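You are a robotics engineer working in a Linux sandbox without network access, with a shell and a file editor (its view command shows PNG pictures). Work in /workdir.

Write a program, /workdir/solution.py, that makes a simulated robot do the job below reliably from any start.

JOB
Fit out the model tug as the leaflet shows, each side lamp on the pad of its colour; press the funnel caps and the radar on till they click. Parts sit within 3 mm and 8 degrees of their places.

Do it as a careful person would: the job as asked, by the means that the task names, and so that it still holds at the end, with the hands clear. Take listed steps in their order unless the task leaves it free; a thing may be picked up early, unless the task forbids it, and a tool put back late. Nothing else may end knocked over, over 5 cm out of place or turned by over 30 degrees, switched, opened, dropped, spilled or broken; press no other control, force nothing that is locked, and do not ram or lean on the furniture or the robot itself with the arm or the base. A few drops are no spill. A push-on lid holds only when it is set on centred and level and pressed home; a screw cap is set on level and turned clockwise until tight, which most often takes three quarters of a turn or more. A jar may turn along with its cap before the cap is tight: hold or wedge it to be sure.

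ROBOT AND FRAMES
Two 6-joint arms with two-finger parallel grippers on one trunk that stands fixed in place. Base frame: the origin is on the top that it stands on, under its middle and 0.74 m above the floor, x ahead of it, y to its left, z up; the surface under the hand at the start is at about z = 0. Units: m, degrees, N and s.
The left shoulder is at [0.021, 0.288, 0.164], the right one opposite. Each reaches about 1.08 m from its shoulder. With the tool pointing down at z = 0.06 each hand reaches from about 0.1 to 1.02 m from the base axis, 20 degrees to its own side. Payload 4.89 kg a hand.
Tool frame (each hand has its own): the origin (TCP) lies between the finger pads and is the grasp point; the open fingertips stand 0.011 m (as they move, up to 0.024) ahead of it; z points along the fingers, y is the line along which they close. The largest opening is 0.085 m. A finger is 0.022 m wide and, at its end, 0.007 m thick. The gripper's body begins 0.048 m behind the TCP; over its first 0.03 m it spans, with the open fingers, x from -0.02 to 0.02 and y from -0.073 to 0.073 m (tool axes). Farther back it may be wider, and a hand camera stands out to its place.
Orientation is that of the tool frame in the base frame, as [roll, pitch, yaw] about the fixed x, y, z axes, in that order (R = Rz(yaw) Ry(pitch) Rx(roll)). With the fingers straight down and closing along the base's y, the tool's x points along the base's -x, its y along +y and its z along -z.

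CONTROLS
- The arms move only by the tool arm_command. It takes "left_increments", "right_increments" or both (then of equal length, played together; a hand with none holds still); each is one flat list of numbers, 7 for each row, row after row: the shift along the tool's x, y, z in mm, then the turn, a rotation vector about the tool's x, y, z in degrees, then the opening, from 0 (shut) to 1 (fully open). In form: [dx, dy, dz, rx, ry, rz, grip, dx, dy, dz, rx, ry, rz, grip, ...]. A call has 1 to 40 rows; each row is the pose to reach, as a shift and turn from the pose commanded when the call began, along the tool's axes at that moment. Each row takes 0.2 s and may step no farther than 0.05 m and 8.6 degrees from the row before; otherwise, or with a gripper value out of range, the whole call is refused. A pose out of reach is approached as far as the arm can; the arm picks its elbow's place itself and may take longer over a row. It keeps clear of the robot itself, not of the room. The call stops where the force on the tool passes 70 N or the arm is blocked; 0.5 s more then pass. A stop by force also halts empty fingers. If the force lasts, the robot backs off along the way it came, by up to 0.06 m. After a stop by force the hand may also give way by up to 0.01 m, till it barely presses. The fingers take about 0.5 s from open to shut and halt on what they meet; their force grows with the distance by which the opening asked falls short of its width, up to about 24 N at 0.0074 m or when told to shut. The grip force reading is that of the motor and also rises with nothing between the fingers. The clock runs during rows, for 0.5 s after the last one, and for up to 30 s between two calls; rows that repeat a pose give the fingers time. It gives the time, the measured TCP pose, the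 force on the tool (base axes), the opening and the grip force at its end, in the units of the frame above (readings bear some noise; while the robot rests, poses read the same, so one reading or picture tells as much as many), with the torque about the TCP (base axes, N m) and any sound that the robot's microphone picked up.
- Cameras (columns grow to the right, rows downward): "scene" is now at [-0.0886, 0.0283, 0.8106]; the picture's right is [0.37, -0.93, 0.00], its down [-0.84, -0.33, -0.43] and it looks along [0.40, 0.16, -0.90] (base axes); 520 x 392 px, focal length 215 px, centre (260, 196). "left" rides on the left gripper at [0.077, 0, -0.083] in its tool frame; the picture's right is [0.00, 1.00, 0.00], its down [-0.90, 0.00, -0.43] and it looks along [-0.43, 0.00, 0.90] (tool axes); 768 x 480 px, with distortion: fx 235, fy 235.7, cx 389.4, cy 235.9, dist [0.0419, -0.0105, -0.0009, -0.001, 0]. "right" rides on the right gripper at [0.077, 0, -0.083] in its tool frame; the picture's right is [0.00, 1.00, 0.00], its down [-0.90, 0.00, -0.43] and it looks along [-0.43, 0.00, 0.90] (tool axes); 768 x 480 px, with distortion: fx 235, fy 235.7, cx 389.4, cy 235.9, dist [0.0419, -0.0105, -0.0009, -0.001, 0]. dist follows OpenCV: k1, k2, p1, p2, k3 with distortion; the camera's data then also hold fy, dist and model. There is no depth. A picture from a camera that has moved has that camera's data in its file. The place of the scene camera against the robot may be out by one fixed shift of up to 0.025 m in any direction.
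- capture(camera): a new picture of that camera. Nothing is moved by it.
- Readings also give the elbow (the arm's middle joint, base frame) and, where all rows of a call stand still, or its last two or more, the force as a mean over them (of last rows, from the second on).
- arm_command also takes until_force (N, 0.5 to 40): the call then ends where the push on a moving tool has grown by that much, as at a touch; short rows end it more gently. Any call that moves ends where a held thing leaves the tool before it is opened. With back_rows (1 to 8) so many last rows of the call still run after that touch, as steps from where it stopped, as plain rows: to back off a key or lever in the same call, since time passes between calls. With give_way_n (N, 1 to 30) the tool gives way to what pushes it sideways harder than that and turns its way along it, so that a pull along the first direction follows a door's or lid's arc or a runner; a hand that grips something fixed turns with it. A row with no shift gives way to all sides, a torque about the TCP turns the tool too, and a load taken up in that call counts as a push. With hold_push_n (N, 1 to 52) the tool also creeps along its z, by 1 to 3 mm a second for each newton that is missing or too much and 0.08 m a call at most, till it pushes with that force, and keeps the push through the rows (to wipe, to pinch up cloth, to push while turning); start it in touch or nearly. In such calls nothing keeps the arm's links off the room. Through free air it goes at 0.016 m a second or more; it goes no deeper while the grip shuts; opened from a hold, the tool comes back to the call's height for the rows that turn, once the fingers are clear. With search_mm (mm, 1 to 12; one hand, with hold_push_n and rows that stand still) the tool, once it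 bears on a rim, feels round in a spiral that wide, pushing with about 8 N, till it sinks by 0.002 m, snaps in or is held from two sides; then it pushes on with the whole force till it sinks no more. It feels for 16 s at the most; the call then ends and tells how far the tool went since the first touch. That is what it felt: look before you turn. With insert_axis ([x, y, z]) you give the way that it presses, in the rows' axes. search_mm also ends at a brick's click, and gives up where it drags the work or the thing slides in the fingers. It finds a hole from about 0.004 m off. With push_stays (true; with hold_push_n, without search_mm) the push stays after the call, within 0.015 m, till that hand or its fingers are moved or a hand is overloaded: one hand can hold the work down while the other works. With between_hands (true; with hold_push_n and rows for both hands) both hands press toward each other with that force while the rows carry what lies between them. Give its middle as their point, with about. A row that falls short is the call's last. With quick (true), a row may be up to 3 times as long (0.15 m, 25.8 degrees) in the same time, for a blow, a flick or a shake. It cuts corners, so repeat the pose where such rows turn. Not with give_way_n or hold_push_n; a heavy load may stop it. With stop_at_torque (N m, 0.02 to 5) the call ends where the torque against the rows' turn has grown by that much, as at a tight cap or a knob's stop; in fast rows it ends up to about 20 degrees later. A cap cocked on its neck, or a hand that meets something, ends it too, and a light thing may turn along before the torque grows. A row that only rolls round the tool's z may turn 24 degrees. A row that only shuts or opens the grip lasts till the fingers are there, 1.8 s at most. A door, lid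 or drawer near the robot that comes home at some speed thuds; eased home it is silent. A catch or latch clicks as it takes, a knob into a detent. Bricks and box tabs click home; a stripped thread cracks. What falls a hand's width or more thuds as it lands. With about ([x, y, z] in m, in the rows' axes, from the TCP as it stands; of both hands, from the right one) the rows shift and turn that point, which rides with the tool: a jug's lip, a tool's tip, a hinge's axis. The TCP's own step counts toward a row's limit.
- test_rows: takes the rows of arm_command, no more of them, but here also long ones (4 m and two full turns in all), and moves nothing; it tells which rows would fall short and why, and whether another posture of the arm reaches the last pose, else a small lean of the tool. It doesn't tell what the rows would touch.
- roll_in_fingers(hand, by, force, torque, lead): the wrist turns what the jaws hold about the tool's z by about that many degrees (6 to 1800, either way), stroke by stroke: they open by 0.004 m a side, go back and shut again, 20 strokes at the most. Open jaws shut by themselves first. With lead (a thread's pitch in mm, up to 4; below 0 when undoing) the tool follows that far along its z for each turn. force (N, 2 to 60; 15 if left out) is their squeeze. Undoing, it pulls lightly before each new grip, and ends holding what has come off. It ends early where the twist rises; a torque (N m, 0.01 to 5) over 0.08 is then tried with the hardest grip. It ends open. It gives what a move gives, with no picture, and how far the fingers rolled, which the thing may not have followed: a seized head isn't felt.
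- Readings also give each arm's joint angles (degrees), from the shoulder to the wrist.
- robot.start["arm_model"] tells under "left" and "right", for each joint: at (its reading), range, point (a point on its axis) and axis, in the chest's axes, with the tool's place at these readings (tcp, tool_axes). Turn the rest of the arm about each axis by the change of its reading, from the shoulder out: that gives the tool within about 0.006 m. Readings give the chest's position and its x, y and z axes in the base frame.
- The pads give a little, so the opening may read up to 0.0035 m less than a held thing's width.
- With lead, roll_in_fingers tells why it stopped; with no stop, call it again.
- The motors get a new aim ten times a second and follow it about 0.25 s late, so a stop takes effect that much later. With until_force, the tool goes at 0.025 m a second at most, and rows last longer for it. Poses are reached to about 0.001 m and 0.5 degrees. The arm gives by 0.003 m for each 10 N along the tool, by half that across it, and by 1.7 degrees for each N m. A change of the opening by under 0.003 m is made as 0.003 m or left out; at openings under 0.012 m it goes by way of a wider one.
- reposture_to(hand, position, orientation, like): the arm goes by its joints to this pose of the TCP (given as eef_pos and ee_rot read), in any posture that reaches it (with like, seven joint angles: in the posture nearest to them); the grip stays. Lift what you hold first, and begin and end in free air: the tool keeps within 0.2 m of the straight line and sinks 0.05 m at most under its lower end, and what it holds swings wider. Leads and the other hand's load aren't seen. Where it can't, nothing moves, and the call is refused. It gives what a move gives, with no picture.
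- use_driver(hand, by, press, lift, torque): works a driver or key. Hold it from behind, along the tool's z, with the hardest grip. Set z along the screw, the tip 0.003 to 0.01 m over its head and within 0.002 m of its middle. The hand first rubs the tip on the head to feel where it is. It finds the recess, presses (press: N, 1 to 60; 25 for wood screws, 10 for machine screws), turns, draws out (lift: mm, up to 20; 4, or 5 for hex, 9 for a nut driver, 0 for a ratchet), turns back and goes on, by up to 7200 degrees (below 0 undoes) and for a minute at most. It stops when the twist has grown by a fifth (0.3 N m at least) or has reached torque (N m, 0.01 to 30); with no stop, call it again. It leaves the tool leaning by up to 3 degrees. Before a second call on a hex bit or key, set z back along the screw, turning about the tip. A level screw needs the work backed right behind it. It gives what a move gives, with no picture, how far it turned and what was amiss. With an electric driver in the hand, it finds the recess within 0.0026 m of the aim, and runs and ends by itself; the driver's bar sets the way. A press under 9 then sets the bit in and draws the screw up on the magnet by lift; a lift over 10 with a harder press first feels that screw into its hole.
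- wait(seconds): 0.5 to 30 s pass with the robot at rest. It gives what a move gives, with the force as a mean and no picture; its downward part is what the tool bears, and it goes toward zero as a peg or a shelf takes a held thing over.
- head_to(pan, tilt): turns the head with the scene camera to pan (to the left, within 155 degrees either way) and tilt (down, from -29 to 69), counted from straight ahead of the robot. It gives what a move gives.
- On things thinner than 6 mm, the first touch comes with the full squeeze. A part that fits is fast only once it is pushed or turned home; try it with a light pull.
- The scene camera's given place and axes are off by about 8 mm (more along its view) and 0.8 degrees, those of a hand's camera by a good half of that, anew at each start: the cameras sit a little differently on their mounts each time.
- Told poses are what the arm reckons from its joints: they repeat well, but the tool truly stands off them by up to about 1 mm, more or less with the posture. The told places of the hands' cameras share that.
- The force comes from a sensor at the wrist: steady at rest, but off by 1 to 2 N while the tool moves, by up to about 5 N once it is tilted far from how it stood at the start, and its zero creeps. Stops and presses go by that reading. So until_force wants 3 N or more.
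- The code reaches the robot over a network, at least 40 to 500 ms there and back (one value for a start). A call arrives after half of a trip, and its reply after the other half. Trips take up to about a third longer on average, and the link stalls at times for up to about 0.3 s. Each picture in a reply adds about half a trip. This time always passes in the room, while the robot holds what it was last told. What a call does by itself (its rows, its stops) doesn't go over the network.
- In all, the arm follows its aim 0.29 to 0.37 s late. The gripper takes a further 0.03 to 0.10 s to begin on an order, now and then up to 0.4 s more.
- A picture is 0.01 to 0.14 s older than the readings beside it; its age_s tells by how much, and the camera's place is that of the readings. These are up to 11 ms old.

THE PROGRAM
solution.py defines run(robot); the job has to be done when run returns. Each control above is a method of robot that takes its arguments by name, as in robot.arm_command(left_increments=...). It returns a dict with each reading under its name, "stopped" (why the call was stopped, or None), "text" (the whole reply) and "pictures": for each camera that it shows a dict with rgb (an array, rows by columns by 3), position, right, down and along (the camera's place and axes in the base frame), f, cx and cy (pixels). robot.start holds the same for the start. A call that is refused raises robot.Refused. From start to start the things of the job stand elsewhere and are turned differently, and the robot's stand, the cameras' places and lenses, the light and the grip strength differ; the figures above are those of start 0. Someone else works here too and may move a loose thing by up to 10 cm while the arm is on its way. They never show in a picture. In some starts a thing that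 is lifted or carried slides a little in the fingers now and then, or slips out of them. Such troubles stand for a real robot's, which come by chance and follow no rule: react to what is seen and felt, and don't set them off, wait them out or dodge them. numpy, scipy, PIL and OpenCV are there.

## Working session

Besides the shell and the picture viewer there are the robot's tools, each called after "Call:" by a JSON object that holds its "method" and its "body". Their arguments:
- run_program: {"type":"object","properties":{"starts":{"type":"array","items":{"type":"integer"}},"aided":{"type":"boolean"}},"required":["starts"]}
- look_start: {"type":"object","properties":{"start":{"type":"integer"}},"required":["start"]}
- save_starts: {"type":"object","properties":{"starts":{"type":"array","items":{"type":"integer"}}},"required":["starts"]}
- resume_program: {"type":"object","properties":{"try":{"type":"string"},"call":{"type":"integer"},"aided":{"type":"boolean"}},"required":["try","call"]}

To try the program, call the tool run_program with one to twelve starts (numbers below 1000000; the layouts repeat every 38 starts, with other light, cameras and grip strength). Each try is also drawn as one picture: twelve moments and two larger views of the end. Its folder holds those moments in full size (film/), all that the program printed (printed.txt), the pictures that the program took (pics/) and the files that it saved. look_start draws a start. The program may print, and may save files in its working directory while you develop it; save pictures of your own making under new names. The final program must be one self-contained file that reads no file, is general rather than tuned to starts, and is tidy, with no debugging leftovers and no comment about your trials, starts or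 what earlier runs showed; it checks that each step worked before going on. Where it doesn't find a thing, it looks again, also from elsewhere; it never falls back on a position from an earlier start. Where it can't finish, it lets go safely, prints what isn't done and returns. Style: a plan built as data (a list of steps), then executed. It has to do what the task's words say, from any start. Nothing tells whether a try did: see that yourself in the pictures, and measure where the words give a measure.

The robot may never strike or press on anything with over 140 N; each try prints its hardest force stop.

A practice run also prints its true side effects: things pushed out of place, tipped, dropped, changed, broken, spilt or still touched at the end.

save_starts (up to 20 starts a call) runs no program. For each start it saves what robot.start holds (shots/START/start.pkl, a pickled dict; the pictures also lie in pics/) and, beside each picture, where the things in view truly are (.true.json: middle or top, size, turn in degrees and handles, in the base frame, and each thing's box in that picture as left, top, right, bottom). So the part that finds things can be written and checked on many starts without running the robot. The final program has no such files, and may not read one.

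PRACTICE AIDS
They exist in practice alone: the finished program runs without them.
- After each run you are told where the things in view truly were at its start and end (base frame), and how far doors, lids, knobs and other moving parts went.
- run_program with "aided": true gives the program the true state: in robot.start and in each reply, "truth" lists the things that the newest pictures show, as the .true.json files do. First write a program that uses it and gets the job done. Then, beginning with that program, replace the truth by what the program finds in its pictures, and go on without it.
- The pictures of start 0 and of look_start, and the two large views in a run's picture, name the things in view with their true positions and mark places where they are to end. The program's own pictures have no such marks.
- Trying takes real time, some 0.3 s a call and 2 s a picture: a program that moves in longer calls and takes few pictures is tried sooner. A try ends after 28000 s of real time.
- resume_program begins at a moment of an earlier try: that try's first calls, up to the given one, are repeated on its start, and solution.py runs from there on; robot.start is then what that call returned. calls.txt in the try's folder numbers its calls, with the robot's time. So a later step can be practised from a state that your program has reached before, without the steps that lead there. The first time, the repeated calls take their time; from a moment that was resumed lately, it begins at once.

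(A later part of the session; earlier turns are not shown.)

```bash
cd /workdir && cat src/f_search.py && cat src/e_vision.py
```

```text
# ---------------------------------------------------------------- searching for a shape by its colours

RANDOM = np.random.default_rng(0)


def agreement(shape, rotations, positions, windows):
    """For each pose, up to 1: how far the pictures show the shape's paints inside its outline and not just outside."""
    skin, shell, _ = shape.probes
    points = np.c_[np.r_[skin[:, :3], shell[:, :3]], np.ones(len(skin) + len(shell), np.float32)].T
    total = 0
    for view, codes in windows:
        back = inverse(view.pose)
        R, t = np.float32(back[:3, :3] @ rotations), np.float32(apply(back, positions))
        local = (np.concatenate([R, t[:, :, None]], axis=2).reshape(-1, 4) @ points).reshape(len(R), 3, -1)
        scale = view.camera.focus / np.maximum(local[:, 2], 0.001)
        u, v = (np.clip(local[:, k] * scale + (view.camera.middle[k] + 0.5), 0, view.camera.size[k] - 1).astype(np.int32) for k in (0, 1))
        seen = codes[v, u]
        eye = -np.einsum("hji,hj->hi", R, t)
        facing, one, other = (eye @ normals.T - np.einsum("ij,ij->i", rows[:, :3], normals)
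                              for rows, normals in ((skin, skin[:, 3:6]), (shell, shell[:, 6:9]), (shell, shell[:, 9:12])))
        inner, outer = np.maximum(facing, 0), (one * other < 0) * shell[:, 12]
        inside, outside = np.hsplit(shape_likeness(shape)[seen], [len(skin)])
        inside = np.maximum(0.4 * inside, likeness_table()[skin[:, 6].astype(int), seen[:, :len(skin)]])
        total = total + (inner * (inside - 0.5)).sum(axis=1) / (inner.sum(axis=1) + 1e-9)
        total = total - (outer * (outside - 0.5)).sum(axis=1) / (outer.sum(axis=1) + 1e-9)
    return total / len(windows)


def upright_turns(ups, yaws):
    """Rotations that bring each of these directions of a shape to the top and then turn it about the vertical."""
    axes = np.cross(ups, UP) + [1e-9, 0, 0]
    tilts = Rotation.from_rotvec(unit(axes) * np.arccos(np.clip(unit(ups)[:, 2:], -1, 1)))
    return (Rotation.from_euler("z", np.reshape(yaws, (-1, 1)), degrees=True) * tilts).as_matrix()


def search(shape, spot, spread, windows, floor, ups, hinges=np.zeros((1, 3)), yaws=(-180, 180), count=1200):
    """Climbs from many resting poses round a spot, some tipped about one of the hinges, to those that agree best with the pictures."""
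    feet = np.r_[shape.corners[ConvexHull(shape.corners).vertices][::1 + len(shape.corners) // 100],
                 shape.skin[::1 + len(shape.skin) // 120, :3]]
    free = [hinges.any(), hinges.any(), 1]

    def rated(rotations, centres):
        positions = np.c_[centres, np.zeros(len(centres))] - rotations @ shape.centre
        points = feet @ rotations.transpose(0, 2, 1) + positions[:, None]
        positions[:, 2] += (floor(points) - points[..., 2]).max(axis=1)
        return agreement(shape, rotations, positions, windows), rotations, centres, positions

    picks = np.where(RANDOM.random(count) < 0.4, 0, RANDOM.integers(len(ups), size=count))
    tips = Rotation.from_rotvec(np.maximum(RANDOM.uniform(-0.5, 0.65, (count, 1)), 0) * RANDOM.choice(hinges, count)).as_matrix()
    best = rated(tips @ upright_turns(ups[picks], RANDOM.uniform(*yaws, count)), spot[:2] + RANDOM.normal(0, spread, (count, 2)))
    for keep, step in ((48, 1), (32, 0.8), (24, 0.6), (16, 0.45), (12, 0.3), (10, 0.2), (8, 0.15), (8, 0.1)):
        ranks, standing = np.argsort(-best[0]), best[1][:, 2, 2] > 0.7
        order = np.union1d(ranks[standing[ranks]][:keep // 2], ranks[~standing[ranks]][:keep // 2 + 2])
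        rotations, centres = (np.repeat(column[order], 12, axis=0) for column in best[1:3])
        size = step * RANDOM.random((len(centres), 1)) * (np.arange(len(centres)) % 12 > 0)[:, None]
        turns = RANDOM.normal(0, 0.5, (len(centres), 3)) * size * np.where(RANDOM.random(size.shape) < 0.5, free, UP)
        shifts = RANDOM.normal(0, 0.3 * shape.radius, centres.shape) * size
        tried = rated(Rotation.from_rotvec(turns).as_matrix() @ rotations, centres + shifts)
        winners = tried[0].reshape(-1, 12).argmax(axis=1) + 12 * np.arange(len(order))
        best = [column[winners] for column in tried]
    return [(best[0][k], pose(best[3][k], best[1][k])) for k in np.argsort(-best[0])]


class Votes:
    """The colours that several pictures show just above each cell of the table."""
    CELL = 0.003

    def __init__(self, views, floor, bodies, low=(0.0, -0.58), high=(0.62, 0.62)):
        x, y = np.meshgrid(*(np.arange(a, b, self.CELL) for a, b in zip(low, high)), indexing="ij")
        self.cells = np.stack([x, y, x], axis=-1)
        self.cells[..., 2] = floor(self.cells) + 0.011
        self.ballots, self.turnout = [], np.zeros(x.size, np.float32)
        for view in views:
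            points = apply(inverse(view.pose), self.cells.reshape(-1, 3))
            pixels, ranges = view.camera.project(points), np.linalg.norm(points, axis=1)
            rows = np.flatnonzero(view.camera.frames(pixels) & (points[:, 2] > 0.05) & (ranges < 0.45))
            rows = rows[~view.hidden(points[rows], bodies)]
            weights = np.float32((0.3 / np.maximum(ranges[rows], 0.2)) ** 3)
            self.ballots.append((rows, colour_codes(view.colours(pixels[rows])), weights))
            self.turnout[rows] += weights

    def spots(self, shape):
        """The places where the shape's paints gather in a patch of about its size, likeliest first."""
        tally = np.zeros_like(self.turnout)
        for rows, codes, weights in self.ballots:
            tally[rows] += weights * shape_likeness(shape)[codes]
        tally = (tally / (self.turnout + 0.1)).reshape(self.cells.shape[:2]) ** 2
        size = 0.3 * np.ptp(shape.corners[:, :2], axis=0).min() / self.CELL
        peaks = ndimage.gaussian_filter(tally, size) - 0.8 * ndimage.gaussian_filter(tally, 3 * size)
        tops = (peaks == ndimage.maximum_filter(peaks, int(2 * size) + 5)) & (peaks > 0.04)
        return list(self.cells[tops][np.argsort(-peaks[tops])])


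# ---------------------------------------------------------------- pictures

@dataclass(eq=False)
class Body:
    """A shape at a pose: in the base frame, or in the tool frame while it rides with a hand.

    Its mark tells how well it matched the pictures in which it was found, edges what share of its edges they showed.
    One that isn't sure needs a close look."""
    name: str
    shape: Shape
    pose: np.ndarray
    rides: bool = False
    mark: float = 0
    edges: float = 0
    sure: bool = False
    clicked: bool = False
    can_wait: bool = False
    views: list = field(default_factory=list)

    @property
    def centre(self):
        return apply(self.pose, self.shape.centre)


class Camera:
    """A hand's camera, with its pose in the tool frame; its pictures are straightened to those of a pinhole."""

    def __init__(self, picture, tool):
        self.middle, self.size = np.array([picture["cx"], picture["cy"]], np.float32), np.array(picture["rgb"].shape[1::-1])
        self.focus = np.float32(1.045 * picture["f"])
        told, wanted = (np.array([[fx, 0, picture["cx"]], [0, fy, picture["cy"]], [0, 0, 1]])
                        for fx, fy in ((picture["f"], picture["fy"]), (self.focus, self.focus)))
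        self.maps = cv2.initUndistortRectifyMap(told, np.array(picture["dist"]), None, wanted, tuple(self.size), cv2.CV_32FC1)
        self.pose = rigid(inverse(tool) @ pose(picture["position"], np.c_[picture["right"], picture["down"], picture["along"]]))
        self.gain = np.ones(3, np.float32)

    def straighten(self, rgb):
        """The picture without distortion, a little smoothed, in sixteenths of a colour level."""
        straight = cv2.remap(rgb.astype(np.float32), *self.maps, cv2.INTER_CUBIC, borderMode=cv2.BORDER_REPLICATE)
        return np.int16(16 * self.gain * cv2.GaussianBlur(straight, (0, 0), 0.6))

    def balance(self, views):
        """Evens out brightness and colour cast in this camera's views, and in later ones, going by the lit part of the green mat."""
        views = [view for view in views if view.camera is self]
        pixels = np.vstack([view.image[::5, ::5].reshape(-1, 3) for view in views]) / 16
        red, green, blue = pixels.T
        mat = pixels[(red < 0.88 * green) & (blue < 0.96 * green) & (green > 30)]
        if len(mat) > 300:
            gain = np.float32(LIT_MAT / np.median(mat[mat[:, 1] >= np.median(mat[:, 1])], axis=0))
            self.gain *= gain
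            for view in views:
                view.image = np.int16(view.image * gain)

    def project(self, points):
        return points[..., :2] * (self.focus / np.maximum(points[..., 2:], 0.001)) + self.middle

    def frames(self, pixels, margin=4):
        return np.all((pixels > margin) & (pixels < self.size - 1 - margin), axis=-1)


class View:
    """A picture of a hand's camera, with the pose of that hand and the bodies that rode with it."""

    def __init__(self, image, camera, tool, riders):
        self.image, self.camera, self.tool, self.riders = image, camera, tool, riders

    @property
    def pose(self):
        return self.tool @ self.camera.pose

    def seen(self, body):
        """The body's pose in the camera's frame."""
        return inverse(self.camera.pose if body.rides else self.pose) @ body.pose

    def colours(self, pixels):
        u, v = np.rint(pixels).astype(int).T
        return np.maximum(self.image[v, u], 0) / 16

    def hidden(self, points, bodies):
        """Which of these points of the camera's frame lie behind one of the bodies."""
        hidden, sight = np.zeros(len(points), bool), unit(points)
        for body in [*self.riders, *bodies]:
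            T = self.seen(body)
            centre = apply(T, body.shape.centre)
            near = np.flatnonzero(~hidden & (centre @ centre - (sight @ centre) ** 2 < body.shape.radius ** 2))
            if len(near):
                back = inverse(T)
                hidden[near] = body.shape.hides(apply(back, points[near]), back[:3, 3])
        return hidden

    def window(self, centre, radius, bodies):
        """The colour codes round a place, blanked where something stands before it."""
        point = apply(inverse(self.pose), centre)
        half = 1.2 * radius * self.camera.focus * np.linalg.norm(point) / max(point[2], 0.03) ** 2
        low, high = (np.clip(self.camera.project(point) + side * half, 2, self.camera.size - 2).astype(int) for side in (-1, 1))
        codes = np.full(self.image.shape[:2], UNSEEN, np.int32)
        if np.all(high > low):
            u, v = np.meshgrid(*(np.linspace(a, b, 48) for a, b in zip(low, high)))
            rays = unit(np.c_[(np.c_[u.ravel(), v.ravel()] - self.camera.middle) / self.camera.focus, np.ones(u.size)])
            hidden = self.hidden(rays * max(np.linalg.norm(point) - 0.5 * radius, 0.15 * (radius > 0.1)), bodies).reshape(u.shape)
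            hidden = cv2.resize(cv2.dilate(hidden.astype(np.uint8), None), tuple(high - low), interpolation=cv2.INTER_NEAREST)
            area = np.s_[low[1]:high[1], low[0]:high[0]]
            codes[area] = np.where(hidden, UNSEEN, colour_codes(self.image[area] / np.float32(16)))
        return codes

    def outline(self, body, bodies):
        """The body's edge samples in sight: points, pixels, outward directions, lengths in pixels, paints, and which are creases."""
        T, edges = self.seen(body), body.shape.edges
        sight = inverse(T)[:3, 3] - edges[:, :3]
        a, b = edges[:, 6:9], edges[:, 9:12]
        sees_a, sees_b = np.einsum("ij,ij->i", sight, a) > 0, np.einsum("ij,ij->i", sight, b) > 0
        crease = sees_a & sees_b & (np.einsum("ij,ij->i", a, b) < 0.8)
        rows = np.flatnonzero((sees_a != sees_b) | crease)
        points = apply(T, edges[rows, :3])
        framed = self.camera.frames(self.camera.project(points)) & (points[:, 2] > 0.02)
        rows = rows[framed][~self.hidden(points[framed], [body, *(other for other in bodies if other is not body)])]
        edges = edges[rows]
        pixels, ahead, outside = (self.camera.project(apply(T, edges[:, :3] + 0.1 * MM * step))
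                                  for step in (0, edges[:, 3:6], edges[:, 6:9] + edges[:, 9:12]))
        along = (ahead - pixels) / (0.1 * MM)
        across = unit(along[:, ::-1] * [1, -1])
        across *= np.where(np.einsum("ij,ij->i", across, outside - pixels) < 0, -1, 1)[:, None]
        return edges[:, :3], pixels, across, np.linalg.norm(along, axis=1) * edges[:, 12], edges[:, 13].astype(int), crease[rows]

    def find_edges(self, body, bodies, reach):
        """For the body's edge samples, the likeliest step in colour within reach pixels.

        Returns points, pixels, directions, weights and the most that the weights could add up to."""
        points, pixels, across, lengths, paints, crease = self.outline(body, bodies)
        if len(points) == 0:
            return points, pixels, across, lengths, 0
        steps = np.arange(-np.ceil(2 * reach) - 4, np.ceil(2 * reach) + 5) / 2
        where = (pixels[:, None] + steps[:, None] * across[:, None]).astype(np.float32)
        colours = np.maximum(cv2.remap(self.image, where, None, cv2.INTER_CUBIC, borderMode=cv2.BORDER_REPLICATE), 0) / np.float32(16)
        contrast = np.linalg.norm(colours[:, 2:] - colours[:, :-2], axis=2)
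        before, peak, after = contrast[:, 2:-4], contrast[:, 3:-3], contrast[:, 4:-2]
        likeness = likeness_table()[paints[:, None], colour_codes(colours)]
        inside, outside = likeness[:, 1:-7], likeness[:, 7:-1]
        fitting = np.where(crease[:, None], 0.6 * np.minimum(inside, outside) + 0.1, (inside + 0.05) / (inside + 0.7 * outside + 0.25))
        strength = fitting * peak ** 2 / (peak ** 2 + 20 + 0.3 * colours[:, 4:-4].mean(axis=2)) * (peak >= before) * (peak >= after)
        merit = strength * peak ** 0.3 * np.exp(-1.5 * (steps[4:-4] / reach) ** 2)
        best = np.arange(len(points)), merit.argmax(axis=1)
        summit = (before - after)[best] / np.minimum((before - 2 * peak + after)[best], -1e-6)
        offset = steps[4:-4][best[1]] + 0.25 * np.clip(summit, -1, 1)
        return points, pixels + offset[:, None] * across, across, strength[best] * np.minimum(lengths, 3), np.minimum(lengths, 3).sum()


# ---------------------------------------------------------------- fitting shapes to edges

class Unknown:
    """A rigid move of some bodies, or of a camera on its mount, about a frame; slack is its spread in mm and degrees."""

    def __init__(self, movers, frame, slack):
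        self.movers = movers
        self.frame = self.start = rigid(frame)
        self.slack = np.r_[np.array(slack[:3]) * MM, np.radians(slack[3:])]

    @property
    def moved(self):
        change = inverse(self.start) @ self.frame
        return np.r_[change[:3, 3], rotvec(change[:3, :3])]

    def move_to(self, frame):
        change, self.frame = frame @ inverse(self.frame), frame
        for mover in self.movers:
            mover.pose = rigid(change @ mover.pose)

    def influence(self, view, body, points, gradients):
        """How the six parts of the move change residuals with these gradients at these points of the camera's frame."""
        if view.camera in self.movers:
            frame, sign = inverse(view.camera.pose) @ self.frame, -1
        elif body in self.movers:
            frame, sign = inverse(view.camera.pose if body.rides else view.pose) @ self.frame, 1
        else:
            return np.zeros((len(points), 6))
        gradients = sign * gradients @ frame[:3, :3]
        return np.c_[gradients, np.cross(apply(inverse(frame), points), gradients)]


def fit(unknowns, sightings, bodies, reaches=(4, 2.5, 1.5), weigh=None):
    """Makes the unknown moves that lay the edges of each (view, body) on its picture's. Returns the share of edges found."""
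    slack = np.concatenate([unknown.slack for unknown in unknowns])
    for reach in reaches:
        matches = [(view, body, *view.find_edges(body, bodies, reach)) for view, body in sightings]
        for tolerance in reach * np.array([0.6, 0.4, 0.3]):
            H = np.diag(1 / slack ** 2)
            g = np.concatenate([unknown.moved for unknown in unknowns]) / slack ** 2
            found = 0
            for view, body, local, pixels, across, weights, _ in matches:
                points = apply(view.seen(body), local)
                errors = np.einsum("ij,ij->i", view.camera.project(points) - pixels, across)
                gradients = across * view.camera.focus / points[:, 2:]
                gradients = np.c_[gradients, -np.einsum("ij,ij->i", gradients, points[:, :2]) / points[:, 2]]
                J = np.hstack([unknown.influence(view, body, points, gradients) for unknown in unknowns])
                weights = weights / (1 + (errors / tolerance) ** 2) ** 2
                found += weights.sum()
                if weigh:
                    weights = weights * weigh(body, local)
                H, g = H + J.T @ (J * weights[:, None]), g + J.T @ (errors * weights)
            for unknown, step in zip(unknowns, np.linalg.solve(H, -g).reshape(-1, 6)):
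                unknown.move_to(unknown.frame @ pose(step[:3], from_rotvec(step[3:])))
    return found / (sum(match[-1] for match in matches) + 10)


def fit_from(offsets, unknown, sightings, bodies, reaches):
    """Fits from each of these offsets of the unknown's frame and keeps the best. Returns its share of edges found."""
    first, options = unknown.frame, []
    for offset in offsets:
        unknown.start = first @ offset
        unknown.move_to(unknown.start)
        options.append((fit([unknown], sightings, bodies, reaches), unknown.frame))
    share, unknown.start = max(options, key=lambda option: option[0])
    unknown.move_to(unknown.start)
    return share


def grid(xs=(0,), ys=(0,), zs=(0,)):
    return [pose(np.array(shift) * MM) for shift in itertools.product(xs, ys, zs)]


def aim_at_pads(views, opening):
    """Moves a camera on its mount till it sees its own pads where they are. Returns that sighting."""
    camera, pads = views[0].camera, Body("pads", pads_shape(opening), np.eye(4), rides=True)
    mean = View(np.int16(sum(view.image / np.float32(len(views)) for view in views)), camera, np.eye(4), [])
    grey = ndimage.gaussian_filter(mean.image.mean(axis=2), 1)
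    patches = ndimage.label(grey < 0.6 * np.median(grey[-40:, 100:200]) + 0.4 * np.median(grey[:len(grey) // 2]))[0]
    rows, columns = np.nonzero(np.isin(patches, patches[-1][patches[-1] > 0]))
    aside = (columns - camera.middle[0]) / camera.focus
    tips = np.array([(columns[half & (rows == rows[half].min() + 1)].mean(), rows[half].min())
                     for half in (np.abs(aside - 0.5 * side) < 0.5 for side in (-1, 1))])
    between_tips = np.r_[tips.mean(axis=0) - camera.middle, camera.focus] * (opening + 0.002) / np.ptp(tips[:, 0])
    camera.pose = shifted(camera.pose, (0.009, 0, fingertip_z(opening)) - apply(camera.pose, between_tips))
    unknown = Unknown([camera], pose(camera.pose[:3, 3]), (3, 3, 3, 0.1, 0.1, 0.1))
    fit_from(grid((-2, 0, 2), (0,), (-4, -2, 0, 2, 4)), unknown, [(mean, pads)], [], (6, 3, 2))
    return mean, pads
```

```bash
cd /workdir && cat src/l_job.py
```

```text
# ---------------------------------------------------------------- doing the job

# Where the left hand's camera stands to survey the table, with the tool's yaw and lean; the right hand mirrors it.
SURVEY = [((0.17, 0.10, 0.27), 0, 10), ((0.28, 0.13, 0.25), 0, -5), ((0.41, 0.10, 0.26), 0, 15), ((0.41, 0.33, 0.26), 0, 10),
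          ((0.30, 0.36, 0.26), 0, 25), ((0.33, 0.30, 0.26), -80, 10), ((0.30, 0.08, 0.25), -90, 10), ((0.34, 0.27, 0.25), 70, 10),
          ((0.24, 0.16, 0.25), 70, 5)]
ONE_PART, WHOLE_TUG = (0.17, 0.2, 0.24, 0.3), (0.3, 0.37, 0.43)  # distances to look from
ROUNDS, MOVES_PER_STEP, FAILURES_PER_STEP = 3, 16, 2


class Job:
    def __init__(self, robot):
        self.hands = {name: Hand(robot, name) for name in SIDES}
        self.world, self.hand, self.refused = World(), None, []
        self.done = {}  # for each step that is done, its part
        self.way_out = None  # the pose to which the working hand withdraws while it is down among the things

    # Moving about: one hand works while the other is parked.

    def travel(self, goal, opening=WIDEST):
        """Brings the working hand to a tool pose by a clear way; an empty hand takes this opening."""
        hand = self.hand
        if not hand.held and opening < hand.opening:
            hand.set_opening(opening)
        hand.opening = hand.opening if hand.held else opening
        path = Space(self.world, hand.side).route(hand.aim, goal, max(hand.opening, hand.width), hand.held, (0, 0.004, 0.01))
        if path is None:
            raise Obstructed("there is no clear way")
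        hand.play(path)

    def withdraw(self):
        if self.way_out is not None:
            goal, self.way_out = self.way_out, None
            self.hand.line(goal, 0.012)

    def use(self, name):
        """Parks the hand that is at work, unless it is the named one, which then takes over."""
        if self.hand and self.hand.name != name:
            self.travel(forward(PARK_JOINTS, self.hand.side))
        self.hand = self.hands.get(name)
        return self.hand

    # Looking.

    def look_from(self, name, T):
        """A list with the picture from this tool pose; an empty one if the hand can't get there."""
        try:
            self.use(name)
            self.travel(T)
        except Obstructed:
            return []
        return [self.hand.look()]

    def prepare(self):
        """Parks both hands, surveys the table and calibrates the cameras on what they saw."""
        world, hands, overview = self.world, [self.hands["right"], self.hands["left"]], []
        for hand in hands:
            hand.line(shifted(hand.aim, UP * max(0, 0.45 - hand.aim[2, 3])))
        for change in ((0, 0, 0, 0, 0, 0), (-15, 0, 25, 25, 0, -15), (-15, 10, 25, 35, 0, -45)):
            for hand in hands:
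                hand.play(sweep(hand.aim, forward(PARK_JOINTS + change, hand.side), hand.side))
                overview.append(hand.look())
                hand.camera.balance(overview)
                if any(change):
                    hand.play(sweep(hand.aim, forward(PARK_JOINTS, hand.side), hand.side))
            if world.find_room(overview):
                break
        else:
            raise Trouble("the mat, the leaflet or the hull is not to be seen")
        views = self.survey(0)
        for hand in hands:
            hand.camera.balance(overview + views)
        pads = [aim_at_pads([view for view in views if view.camera is hand.camera], hand.width) for hand in hands]
        for _ in range(2):
            world.find_room(overview + views[::2])
            world.calibrate(views, pads)
        world.find_parts(views, aboard=False)
        world.calibrate(views, pads)
        dev.surveyed(self)  #dev

    def survey(self, scatter):
        """Pictures of the whole table, from places scattered by so much round the usual ones."""
        views = []
        for hand in sorted(self.hands.values(), key=lambda hand: hand is not self.hand):
            space = Space(self.world, hand.side)
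            for position, yaw, lean in SURVEY:
                T = tool_down(position + RANDOM.uniform(-scatter, scatter, 3), yaw + 1000 * RANDOM.uniform(-scatter, scatter), lean)
                T = mirrored(T @ pose(-hand.camera.pose[:3, 3] * (1, hand.side, 1)), hand.side)
                choices = (shifted(T, (0, -inward * hand.side, lift)) for inward in (0, 0.04, 0.08, 0.12) for lift in (0, 0.03, 0.06, 0.1))
                T = next((T for T in choices if space.hand_gap(T, WIDEST) >= FAR and space.arm_gap(T) > -0.005), None)
                views += [] if T is None else self.look_from(hand.name, T)
        return views

    def views_of(self, subject, count, reaches=ONE_PART):
        """Close pictures of a body from differing directions."""
        spaces, views, offers = {name: Space(self.world, side) for name, side in SIDES.items()}, [], []
        others, skin = [body for body in self.world.bodies if body is not subject], subject.shape.probes[0][:40, :3]
        for hand, yaw, lean in itertools.product(self.hands.values(), ANY[::2], (-12, 5, 25, 45)):
            for reach in reaches:
                T = tool_down(subject.centre, yaw, lean) @ pose(-apply(hand.camera.pose, (0, 0, reach)))
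                view = View(None, hand.camera, T, [])
                if spaces[hand.name].arm_gap(T) > 0.005 and spaces[hand.name].hand_gap(T, WIDEST) >= FAR:
                    covered = view.hidden(apply(view.seen(subject), skin), others).mean()
                    offers.append((hand, view, 8 * reach + 0.5 * (lean > 30) + 4 * covered))
                    break

        def cost(offer):
            hand, view, base = offer
            alike = sum(2 * np.exp(-angle_between(view.pose[:3, 2], other.pose[:3, 2]) / 25) for other in views)
            way = twist(hand.tool, view.tool) / 300 if hand is self.hand else 0.8
            return base + alike + way + abs(joints_for(view.tool, hand.side)[5]) / 500

        for _ in range(2 * count):
            if offers and len(views) < count:
                offers.sort(key=cost)
                hand, view, _ = offers.pop(0)
                views += self.look_from(hand.name, view.tool)
        return views

    def inspect(self, part):
        """Finds out anew, from close by, whether and how a loose part lies at its place or near it."""
        world = self.world
        views = self.views_of(part, 3)
        world.loose.remove(part)
        found = world.recognise(part.name, part.centre, views, 8)
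        dev.log("inspect", part.name, *([found.mark, found.edges, dev.change(part.pose, found.pose), tilt(found.pose)] if found else []))  #dev
        if found and found.mark > max(0.5, 0.6 * part.mark):
            found.views, found.sure = views, np.linalg.norm(found.centre - part.centre) < 0.03
            world.loose.append(found)
        else:
            world.find_parts(views, [part.name], max(0.55, 0.6 * part.mark))

    def search_table(self, name):
        """Finds all loose parts anew, for the sake of one of this kind; failing a good match, a faint one gets a close look."""
        world, views = self.world, self.survey(0.03)
        world.loose = []
        self.follow_hull(views, world.hull.centre)
        world.find_parts(views)
        dev.surveyed(self)  #dev
        if not world.parts(name):
            world.find_parts(views, [name], 0.25)
            for part in world.parts(name):
                self.inspect(part)
        if not world.parts(name):
            raise Failure(f"no {name} is to be seen")

    def search_hull(self):
        """Finds the hull anew in pictures of the whole tug."""
        world, views = self.world, self.views_of(self.world.hull, 3, WHOLE_TUG)
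        world.hull.sure = bool(views) and world.find_hull(views)
        if not world.hull.sure:
            raise Trouble("the hull is not to be found")

    def follow_hull(self, views, focus):
        """Brings the hull's pose up to date; if these views don't show it, it is looked for from farther off."""
        if not (views and self.world.track_hull(views, focus)):
            self.search_hull()

    # Handling.

    def pick(self, move):
        """Takes a loose part, after a last look at it from just above, and lifts it."""
        world, hand, part = self.world, self.use(move.hand), move.part
        planned = part.pose @ move.tool
        self.travel(shifted(planned, move.way), move.opening)
        for _ in range(3):
            before, part.sure = part.pose, False
            if not world.confirm(part, hand.look()):
                raise Obstructed(f"the {part.name} does not show where it was")
            if distance(before @ move.tool, part.pose @ move.tool) < 0.0015 and twist(before, part.pose) < 3:
                break
            hand.line(shifted(part.pose @ move.tool, move.way))
        grasp, back = part.pose @ move.tool, unit(move.way)
        if angle_between(planned[2, :3], grasp[2, :3]) > 6:
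            part.sure = True
            raise Trouble(f"the {part.name} lies otherwise than it seemed")
        self.way_out = shifted(grasp, move.way)
        if hand.feel(shifted(grasp, 0.004 * back), 6, 0.005) or hand.feel(grasp, 6, 0.002):
            if distance(hand.tool, grasp) > 0.003:
                raise Obstructed(f"the fingers met something on the way to the {part.name}")
        elif (short := (hand.tool - grasp)[:3, 3] @ back) > 0.0008:
            hand.feel(shifted(hand.aim, -0.7 * short * back), 6)
        dev.log("at grasp", dev.change(grasp, hand.tool), hand.force)  #dev
        hand.set_opening(0)
        dev.log("width", hand.width * 1000, move.width * 1000, hand.force)  #dev
        if not -0.004 < hand.width - move.width < 0.003:
            raise (Trouble if hand.width < 0.002 else Obstructed)(f"the fingers did not close on the {part.name} as they should")
        world.loose.remove(part)
        error = inverse(hand.tool) @ grasp
        settled = pose(error[:3, 3] * (1, 0, 1), from_rotvec(rotvec(error[:3, :3]) * (0, 1, 0)))
        hand.held = replace(part, pose=settled @ inverse(move.tool), rides=True, sure=True, views=[])
        world.settle_held(hand.held, hand.look())
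        self.withdraw()

    def look_at_held(self):
        """A picture from the working hand, by which the part's pose in the fingers is brought up to date."""
        view = self.hand.look()
        if self.hand.width < 0.002:
            raise Trouble("the part slipped out of the fingers")
        self.world.track_held(self.hand.held, view)
        return view

    def let_go(self):
        """Opens the fingers just enough and lifts the hand away. Returns the part as it was left."""
        hand = self.hand
        part, hand.held = replace(hand.held, pose=hand.tool @ hand.held.pose, rides=False), None
        hand.set_opening(hand.width + LET_GO)
        self.way_out = shifted(hand.aim, UP * standoff(part, part.pose))
        return part

    def put_down(self, goal):
        """Lowers the held part till it touches the mat at this pose, and leaves it there."""
        hand, held = self.hand, self.hand.held
        self.travel(shifted(goal @ inverse(held.pose), UP * standoff(held, goal)))
        self.look_at_held()
        rest, self.way_out = goal @ inverse(held.pose), hand.aim
        if not hand.feel(shifted(rest, UP * 0.006), 4, 0.005):
            hand.feel(shifted(rest, -UP * 0.008), 3)
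        part = self.let_go()
        part.sure, part.can_wait = part.sure and tilt(goal) < 45, True
        self.world.loose.append(part)
        self.withdraw()

    def fit_on(self, place):
        """Sets the held part on its pegs and lets go of it; place is its pose there in the hull's frame. Returns the part."""
        world, hand, held = self.world, self.hand, self.hand.held

        def above(height):
            return world.hull.pose @ place @ pose(UP * height) @ inverse(held.pose)

        def offset():
            return (inverse(world.hull.pose @ place) @ hand.tool @ held.pose)[:3, 3]

        def move_by(x, y, z):
            return shifted(hand.aim, (world.hull.pose @ place)[:3, :3] @ (x, y, z))

        def sight():
            if not world.track_hull([self.look_at_held()], apply(world.hull.pose, place[:3, 3])):
                world.hull.sure = False
                raise Trouble("the hull has moved")
            if not held.sure:
                raise Trouble(f"the {held.name} has shifted in the fingers")

        self.travel(shifted(above(0), UP * standoff(held, place)))
        sight()
        self.way_out = shifted(above(0), UP * standoff(held, place))
        hand.line(above(PEG_HEIGHT + 0.008), 0.012)
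        for attempt in range(3):
            sight()
            hand.line(above(PEG_HEIGHT + 0.003))
            dev.log("lined up", offset() * 1000)  #dev
            if np.linalg.norm(offset()[:2]) > 0.0004:
                hand.line(move_by(*-0.6 * offset()[:2], -MM))
            hand.clicked = False
            hand.feel(move_by(0, 0, -offset()[2] - 0.007), 8)
            dev.log("lowered", offset() * 1000)  #dev
            if attempt and offset()[2] > 0.005:
                world.hull.sure = False
                down = -above(0)[:3, :3].T @ world.hull.pose[:3, 2]
                hand.send([hand.aim] * 2, hold_push_n=10, search_mm=2 + attempt, insert_axis=down.tolist())
                dev.log("searched", offset() * 1000, dev.text()[1:])  #dev
            held.sure = offset()[2] > -0.0025 or hand.clicked
            if held.sure and offset()[2] < 0.005:
                break
            hand.line(move_by(0, 0, PEG_HEIGHT + 0.005 - offset()[2]))
        else:
            raise Failure(f"the {held.name} does not go onto its peg")
        if offset()[2] > 0.0015:
            hand.feel(move_by(0, 0, -offset()[2] - 0.006), 13)
            dev.log("pushed", offset() * 1000)  #dev
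        part = self.let_go()
        part.clicked = hand.clicked
        return part

    def check(self, part, views):
        """Makes sure that a fitted part sits at its place, from closer by if these views leave doubt; if not, it is loose again."""
        world = self.world
        if views and world.track_hull(views, part.centre) and world.sits(part, views):
            return
        views = self.views_of(part, 3)
        self.follow_hull(views, part.centre)
        if not views or world.sits(part, views):
            return
        world.fitted.remove(part)
        world.loose.append(part)
        self.done = {step: other for step, other in self.done.items() if other is not part}
        print(f"The {part.name} does not sit as it should.")
        self.inspect(part)

    def press_home(self, part):
        """Presses on a fitted part's top with the shut fingertips till it clicks."""
        axis, top = part.pose[:3, 2], apply(part.pose, UP * part.shape.corners[:, 2].max())
        name, touching = Planner(self.world, self.hand.name, self.refused).press(part, top)
        hand = self.use(name)
        self.travel(shifted(touching, UP * 0.04), 0)
        self.way_out, hand.clicked = hand.aim, False
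        for force in (32, 40, 40):
            hand.line(shifted(touching, 0.004 * axis), 0.012)
            hand.feel(shifted(touching, -0.02 * axis), force)
            dev.log("pressed", force, dev.change(touching, hand.tool), hand.clicked)  #dev
            if hand.clicked:
                break
        part.clicked = hand.clicked
        self.withdraw()

    def recover(self):
        """Brings the working hand clear of things and what it holds back to the mat; what may have moved or fallen is looked for."""
        world, hand, fallen = self.world, self.hand, None
        if hand.held:
            hand.set_opening(0)
            if hand.width < 0.002:
                fallen = self.let_go()
                fallen.pose, fallen.sure = pose((*fallen.centre[:2], world.ground(True)(fallen.centre))), False
                world.loose.append(fallen)
        elif hand.opening == 0 and self.way_out is not None:
            hand.set_opening(hand.width + LET_GO)
        self.withdraw()
        if hand.held:
            goal = Planner(world, hand.name, self.refused).unload(hand.name, hand.tool, hand.held)
            if goal is None:
                raise Trouble(f"there is no room to set the {hand.held.name} down")
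            self.put_down(goal)
        if not world.hull.sure:
            self.search_hull()
        if fallen:
            self.inspect(fallen)

    # The steps.

    def advance(self, step):
        """Makes the next move toward getting a step's part onto its place."""
        world = self.world
        parts, place = world.parts(step.part), world.place_of(step)
        if not parts:
            return self.search_table(step.part)
        for part in parts:
            if part.sure and world.at(part, world.hull.pose @ place):
                world.loose.remove(part)
                return self.accept(step, part, place)
        planner = Planner(world, self.hand.name, self.refused)
        move = planner.rescue(step.part) or planner.next_move(parts, world.hull.pose @ place)
        dev.log("move", move and move.part.name, move and dev.describe(move))  #dev
        if move is None:
            self.refused.clear()
            doubtful = min(parts, key=lambda part: part.sure)
            self.inspect(doubtful)
            raise (Failure if doubtful.sure else Trouble)(f"there is no way to take the {step.part}")
        if not move.part.sure:
            return self.inspect(move.part)
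        place, aimed_at = inverse(world.hull.pose) @ move.goal, move.part.pose @ move.tool
        try:
            self.pick(move)
            aimed_at = move.goal @ move.tool
            if not move.final:
                return self.put_down(move.goal)
            part = self.fit_on(place)
        except (Obstructed, Failure):
            self.refused.append((move.hand, aimed_at))
            raise
        self.accept(step, part, place)
        self.withdraw()
        self.check(part, [self.hand.look()])

    def accept(self, step, part, place):
        """Counts a part as fitted at its place."""
        part.pose, self.done[step] = self.world.hull.pose @ place, part
        self.world.fitted.append(part)

    def carry_out(self, step):
        """Returns whether the step's part is in place, and has been pressed if it has to click."""
        failures = 0
        for _ in range(MOVES_PER_STEP):
            try:
                self.recover()
                if step not in self.done:
                    if failures == FAILURES_PER_STEP:
                        break
                    self.advance(step)
                    continue
                if step.click and not self.done[step].clicked:
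                    self.press_home(self.done[step])
                return True
            except Trouble as trouble:
                print(f"{step.part}: {trouble}")
                dev.log("TROUBLE", trouble)  #dev
                failures += isinstance(trouble, Failure)
        return False

    def review(self):
        """Looks the tug over: each part that bears no other must sit at its place, and with it those below."""
        world = self.world
        self.recover()
        for part in world.fitted[::-1]:
            if not any(world.bears(part, other) for other in world.fitted):
                self.check(part, self.views_of(part, 1))

    def undone(self):
        return [step for step in PLAN if step not in self.done or step.click and not self.done[step].clicked]

    def finish(self):
        """Leaves the hands empty and parked."""
        for _ in range(3 if self.hand else 0):
            try:
                self.recover()
                self.use(None)
                return
            except Trouble as trouble:
                print(f"Clearing the hands: {trouble}")


def run(robot):
    robot = dev.wrap(robot)  #dev
    job = Job(robot)
    try:
        job.prepare()
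        dev.checkpoint(job, 0)  #dev
        if dev.upset(job): return  #dev
        for _ in range(ROUNDS):
            for step in job.undone():
                if not job.carry_out(step):
                    break
                dev.checkpoint(job, PLAN.index(step) + 1)  #dev
            job.review()
            if not job.undone():
                break
    except Trouble as trouble:
        print(trouble)
    finally:
        job.finish()
        dev.finish(job)  #dev
    print("Not done: " + ", ".join(step.part for step in job.undone()) if job.undone() else "The tug is fitted out.")
```

```bash
cd /workdir && cat tmp/rec.py tmp/surv.py tmp/ed.py; for f in runs/0{2,3}*/log.txt; do echo -n "$f: "; grep " room " $f | awk '{printf "%s %s %s | ", $(NF-2), $(NF-1), $NF}'; echo; done | tail -70
```

```text
exec(open('/workdir/tmp/lib.py').read())
from PIL import Image
BALANCE=int(os.environ.get('BAL',1))
class Run:
    def __init__(s,name):
        s.dir=sorted(glob.glob(f'/workdir/runs/{name}*' if name[-1]!='/' else f'/workdir/runs/{name[:-1]}'))[0]; s.calls,s.kept,s.states=pickle.load(open(s.dir+'/record.pkl','rb'))
        s.cams={}
        for h in SIDES:
            p=dict(s.calls[0][2]['pictures'][h]); p['rgb']=np.zeros((480,768,3)); s.cams[h]=Camera(p,np.eye(4))
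        n0=s.states[0]['n'] if 0 in s.states else 0; s.gains={}
        if BALANCE and n0:
            for h in SIDES:
                V=[s.view(n) for n in range(1,n0+1) if s.calls[n][0]=='capture' and s.calls[n][1]['camera']==h]
                for v in V: v.camera=s.cams[h]
                s.cams[h].balance(V[:1]); s.gains[h]=s.cams[h].gain.copy()
                for v in V[1:]: v.image=np.int16(v.image*s.cams[h].gain)
                s.cams[h].balance(V)
    def rgb(s,n):
        files=sorted((f for f in glob.glob(s.dir+'/pics/*.png') if '/000_' not in f),key=lambda f:int(os.path.basename(f).split('_')[0]))
        return np.array(Image.open(files[sum(c[0]=='capture' for c in s.calls[:n])+2*(not os.path.exists(s.dir+'/pics/000_left.png'))]).convert('RGB'))
    def reading(s,n,h):
        while h+'_eef_pos' not in s.calls[n][2]: n-=1
        return s.calls[n][2]
    def state(s,n): return s.states[max([k for k in s.states if s.states[k]['n']<=n] or [min(s.states)])]
    def view(s,n):
        import copy
        h=s.calls[n][1]['camera']; cam=copy.copy(s.cams[h]); cam.pose=s.state(n)['cams'][h]; r=s.reading(n,h)
        T=pose(r[h+'_eef_pos'],Rotation.from_euler('xyz',r[h+'_ee_rot'],degrees=True).as_matrix())
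        v=View(cam.straighten(s.rgb(n)),cam,T,[Body('hand',hand_shape(round(r[h+'_grip_width'],3)),np.eye(4),True)]); v.n=n; v.side=h; v.width=r[h+'_grip_width']
        for k in s.kept:
            if k[0]==n and k[1]=='held': v.riders+=[Body(a,SHAPES[a],T,r) for a,T,r in k[4]]
        return v
    def bodies(s,n,tag=None): return [Body(a,SHAPES[a],T,r) for k in s.kept if k[0]==n and tag in(None,k[1]) for a,T,r in k[4]]
    def world(s,n):
        st=s.state(n); W=World()
        for k in('mat','leaflet','hull'): setattr(W,k,Body(k,SHAPES[k],st[k]))
        W.loose=[Body(a,SHAPES[a],T,sure=u) for a,T,u in st['loose']]; W.fitted=[Body(a,SHAPES[a],T) for a,T in st['fitted']]
        return W
    def show(s,ns,box=(234,130,534,370),scale=2.5,cols=2,reach=None,tag=None):
        ims=[]
        for n in ns:
            v=s.view(n); v.riders=v.riders[:1]; im=draw(v,s.bodies(n,tag),box=box,scale=scale,reach=reach); cv2.putText(im,str(n),(5,20),0,.7,(255,255,0),2); ims.append(im)
        sheet(ims,cols,'/workdir/tmp/o.png')
exec(open('tmp/rec.py').read())
for d in sys.argv[1:]:
    R=Run(d+'/'); n0=R.states[0]['n']; ns=[n for n in range(1,n0+1) if R.calls[n][0]=='capture']; V=[R.view(n) for n in ns[2:]]; W=R.world(n0); old=W.loose; om=R.states[0]['marks']; W.loose=[]
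    t=time.time(); W.find_parts(V,aboard=False)
    w=[b for b in W.loose if b.name=='winch']
    print(d[-3:],round(time.time()-t),'missing',W.missing(),'mean %.2f (was %.2f)'%(np.mean([b.mark for b in W.loose]),np.mean(om)),'winch',[(round(float(b.mark),2),round(float(b.edges),2)) for b in w],[round(float(m),2) for o,m in zip(old,om) if o.name=='winch'],[f'{b.name} {b.mark:.2f} {b.edges:.2f} t{tilt(b.pose):.0f} {(b.centre*1000).round()}' for b in W.loose if b.mark<.7 or b.edges<.15 or min([np.linalg.norm(o.centre-b.centre) for o in old if o.name==b.name]+[1])>.003],flush=True)
def sub(f,a,b,n=1):
    f='/workdir/src/'+f.removesuffix('.py')+'.py'
    s=open(f).read(); assert s.count(a)>=1,(f,a); assert n==0 or s.count(a)==1,(f,a,s.count(a)); open(f,'w').write(s.replace(a,b))
def cut(f,a,b,new):
    f='/workdir/src/'+f.removesuffix('.py')+'.py'
    s=open(f).read(); i=s.index(a); j=s.index(b,i+1) if b else len(s); open(f,'w').write(s[:i]+new+s[j:])
runs/022_start229/log.txt: 0.16 0.37 0.28 | 0.18 0.31 0.26 | 0.24 0.47 0.27 | 
runs/022_start232/log.txt: 0.19 0.42 0.31 | 0.18 0.44 0.27 | 0.23 0.56 0.34 | 
runs/022_start234/log.txt: 0.23 0.42 0.34 | 0.23 0.47 0.30 | 0.29 0.54 0.34 | 
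runs/022_start235/log.txt: 0.19 0.36 0.27 | 0.23 0.37 0.29 | 0.29 0.51 0.34 | 
runs/022_start240/log.txt: 0.18 0.47 0.27 | 0.33 0.49 0.32 | 0.35 0.54 0.33 | 
runs/022_start242/log.txt: 0.23 0.32 0.25 | 0.24 0.34 0.29 | 0.29 0.50 0.32 | 
runs/022_start245/log.txt: 0.17 0.29 0.30 | 0.21 0.40 0.29 | 0.26 0.55 0.33 | 
runs/022_start247/log.txt: 0.14 0.40 0.24 | 0.14 0.33 0.24 | 0.27 0.47 0.30 | 
runs/022_start249/log.txt: 0.17 0.51 0.30 | 0.24 0.46 0.27 | 0.24 0.47 0.31 | 
runs/022_start251/log.txt: 0.18 0.33 0.27 | 0.18 0.33 0.30 | 0.26 0.53 0.20 | 
runs/022_start254/log.txt: 0.18 0.22 0.30 | 0.15 0.37 0.23 | 0.17 0.35 0.28 | 
runs/022_start265/log.txt: 0.20 0.30 0.29 | 0.17 0.30 0.22 | 0.28 0.51 0.29 | 
runs/023_start266/log.txt: 0.22 0.44 0.30 | 0.22 0.45 0.27 | 0.25 0.48 0.33 | 
runs/023_start267/log.txt: 0.14 0.32 0.27 | 0.16 0.30 0.25 | 0.25 0.51 0.32 | 
runs/023_start268/log.txt: 0.24 0.46 0.36 | 0.22 0.37 0.31 | 0.25 0.44 0.33 | 
runs/023_start269/log.txt: 0.16 0.39 0.28 | 0.22 0.45 0.18 | 0.24 0.46 0.33 | 
runs/023_start270/log.txt: 0.18 0.38 0.27 | 0.21 0.34 0.25 | 0.32 0.54 0.33 | 
runs/023_start271/log.txt: 0.16 0.28 0.28 | 0.23 0.39 0.31 | 0.29 0.59 0.37 | 
runs/023_start272/log.txt: 0.21 0.33 0.31 | 0.22 0.42 0.27 | 0.31 0.57 0.35 | 
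runs/023_start273/log.txt: 0.17 0.35 0.27 | 0.19 0.33 0.26 | 0.33 0.57 0.35 | 
runs/023_start274/log.txt: 0.23 0.42 0.31 | 0.23 0.46 0.32 | 0.28 0.54 0.35 | 
runs/023_start275/log.txt: 0.20 0.29 0.27 | 0.23 0.28 0.26 | 0.34 0.56 0.34 | 
runs/023_start276/log.txt: 0.15 0.28 0.24 | 0.13 0.25 0.23 | 0.22 0.41 0.29 | 
runs/023_start277/log.txt: 0.20 0.42 0.29 | 0.26 0.41 0.34 | 0.33 0.55 0.36 | 
runs/024_start268/log.txt: 0.24 0.45 0.36 | 0.22 0.39 0.31 | 0.23 0.41 0.34 | 
runs/024_start272/log.txt: 0.22 0.33 0.31 | 0.23 0.44 0.30 | 0.31 0.55 0.36 | 
runs/025_start267/log.txt: 0.11 0.25 0.21 | 0.13 0.25 0.20 | 0.19 0.42 0.23 | 
runs/025_start272/log.txt: 0.18 0.27 0.25 | 0.18 0.35 0.23 | 0.26 0.44 0.29 | 
runs/025_start274/log.txt: 0.18 0.32 0.23 | 0.17 0.35 0.26 | 0.23 0.42 0.28 | 
runs/026_start278/log.txt: 0.14 0.27 0.21 | 0.13 0.25 0.17 | 0.20 0.38 0.21 | 
runs/026_start279/log.txt: 0.18 0.31 0.28 | 0.22 0.39 0.25 | 0.24 0.43 0.26 | 
runs/026_start280/log.txt: 0.15 0.26 0.24 | 0.15 0.28 0.20 | 0.24 0.42 0.27 | 
runs/026_start281/log.txt: 0.16 0.27 0.23 | 0.17 0.30 0.21 | 0.20 0.40 0.21 | 
runs/026_start282/log.txt: 0.15 0.27 0.29 | 0.13 0.24 0.23 | 0.21 0.39 0.23 | 
runs/026_start283/log.txt: 0.15 0.36 0.27 | 0.18 0.32 0.17 | 0.22 0.41 0.25 | 
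runs/026_start284/log.txt: 0.10 0.25 0.20 | 0.13 0.23 0.19 | 0.20 0.39 0.28 | 
runs/026_start285/log.txt: 0.17 0.33 0.26 | 0.17 0.32 0.25 | 0.21 0.40 0.28 | 
runs/026_start286/log.txt: 0.13 0.26 0.26 | 0.19 0.30 0.23 | 0.23 0.39 0.29 | 
runs/026_start287/log.txt: 0.11 0.18 0.22 | 0.12 0.24 0.21 | 0.18 0.37 0.24 | 
runs/026_start288/log.txt: 0.16 0.27 0.24 | 0.19 0.30 0.20 | 0.29 0.44 0.28 | 
runs/026_start289/log.txt: 0.11 0.28 0.20 | 0.19 0.31 0.22 | 0.21 0.42 0.26 | 
runs/027_start290/log.txt: 0.15 0.26 0.27 | 0.22 0.38 0.23 | 0.25 0.44 0.28 | 
runs/027_start291/log.txt: 0.16 0.31 0.27 | 0.16 0.26 0.23 | 0.24 0.41 0.27 | 
runs/027_start292/log.txt: 0.16 0.35 0.23 | 0.17 0.41 0.24 | 0.19 0.46 0.26 | 
runs/027_start293/log.txt: 0.19 0.29 0.29 | 0.16 0.23 0.20 | 0.22 0.40 0.25 | 
runs/027_start294/log.txt: 0.15 0.28 0.22 | 0.13 0.23 0.18 | 0.24 0.38 0.28 | 
runs/027_start295/log.txt: 0.13 0.24 0.29 | 0.15 0.24 0.22 | 0.21 0.42 0.28 | 
runs/027_start296/log.txt: 0.15 0.26 0.23 | 0.22 0.37 0.24 | 0.26 0.43 0.30 | 
runs/027_start297/log.txt: 0.13 0.31 0.25 | 0.14 0.24 0.21 | 0.24 0.44 0.28 | 
runs/027_start298/log.txt: 0.11 0.32 0.23 | 0.17 0.26 0.24 | 0.21 0.44 0.27 | 
runs/027_start299/log.txt: 0.15 0.24 0.21 | 0.19 0.33 0.20 | 0.20 0.37 0.26 | 
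runs/027_start300/log.txt: 0.14 0.26 0.21 | 0.16 0.28 0.22 | 0.23 0.45 0.27 | 
runs/027_start301/log.txt: 0.14 0.33 0.24 | 0.24 0.38 0.27 | 0.27 0.39 0.27 | 
runs/029_start290/log.txt: 0.15 0.27 0.28 | 0.22 0.38 0.23 | 0.25 0.44 0.27 | 
runs/029_start309/log.txt: 0.16 0.34 0.22 | 0.15 0.30 0.20 | 0.22 0.42 0.29 | 
runs/030_start290/log.txt: 
runs/031_start309/log.txt: 0.19 0.36 0.27 | 0.15 0.27 0.22 | 0.25 0.44 0.28 | 
runs/032_start290/log.txt: 0.15 0.26 0.25 | 0.22 0.38 0.23 | 0.25 0.42 0.27 | 
runs/033_start314/log.txt: 0.13 0.28 0.18 | 0.14 0.23 0.23 | 0.21 0.38 0.28 | 
runs/033_start315/log.txt: 0.15 0.26 0.23 | 0.21 0.36 0.23 | 0.26 0.45 0.27 | 
runs/033_start316/log.txt: 0.22 0.28 0.25 | 0.26 0.38 0.24 | 0.30 0.45 0.28 | 
runs/033_start317/log.txt: 0.17 0.26 0.26 | 0.15 0.28 0.22 | 0.25 0.43 0.30 | 
runs/033_start318/log.txt: 0.17 0.29 0.25 | 0.15 0.26 0.20 | 0.22 0.45 0.27 | 
runs/033_start319/log.txt: 0.13 0.29 0.22 | 0.12 0.24 0.18 | 0.19 0.41 0.27 | 
runs/033_start320/log.txt: 0.19 0.35 0.29 | 0.14 0.26 0.19 | 0.19 0.40 0.26 | 
runs/033_start321/log.txt: 0.16 0.36 0.28 | 0.14 0.29 0.23 | 0.19 0.41 0.27 | 
runs/033_start322/log.txt: 0.16 0.37 0.26 | 0.15 0.28 0.20 | 0.20 0.42 0.27 | 
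runs/033_start323/log.txt: 0.12 0.30 0.23 | 0.17 0.33 0.24 | 0.22 0.44 0.29 | 
runs/033_start324/log.txt: 0.14 0.27 0.20 | 0.16 0.22 0.23 | 0.20 0.37 0.28 | 
runs/033_start325/log.txt: 0.14 0.23 0.23 | 0.14 0.23 0.24 | 0.22 0.41 0.13 | 
```

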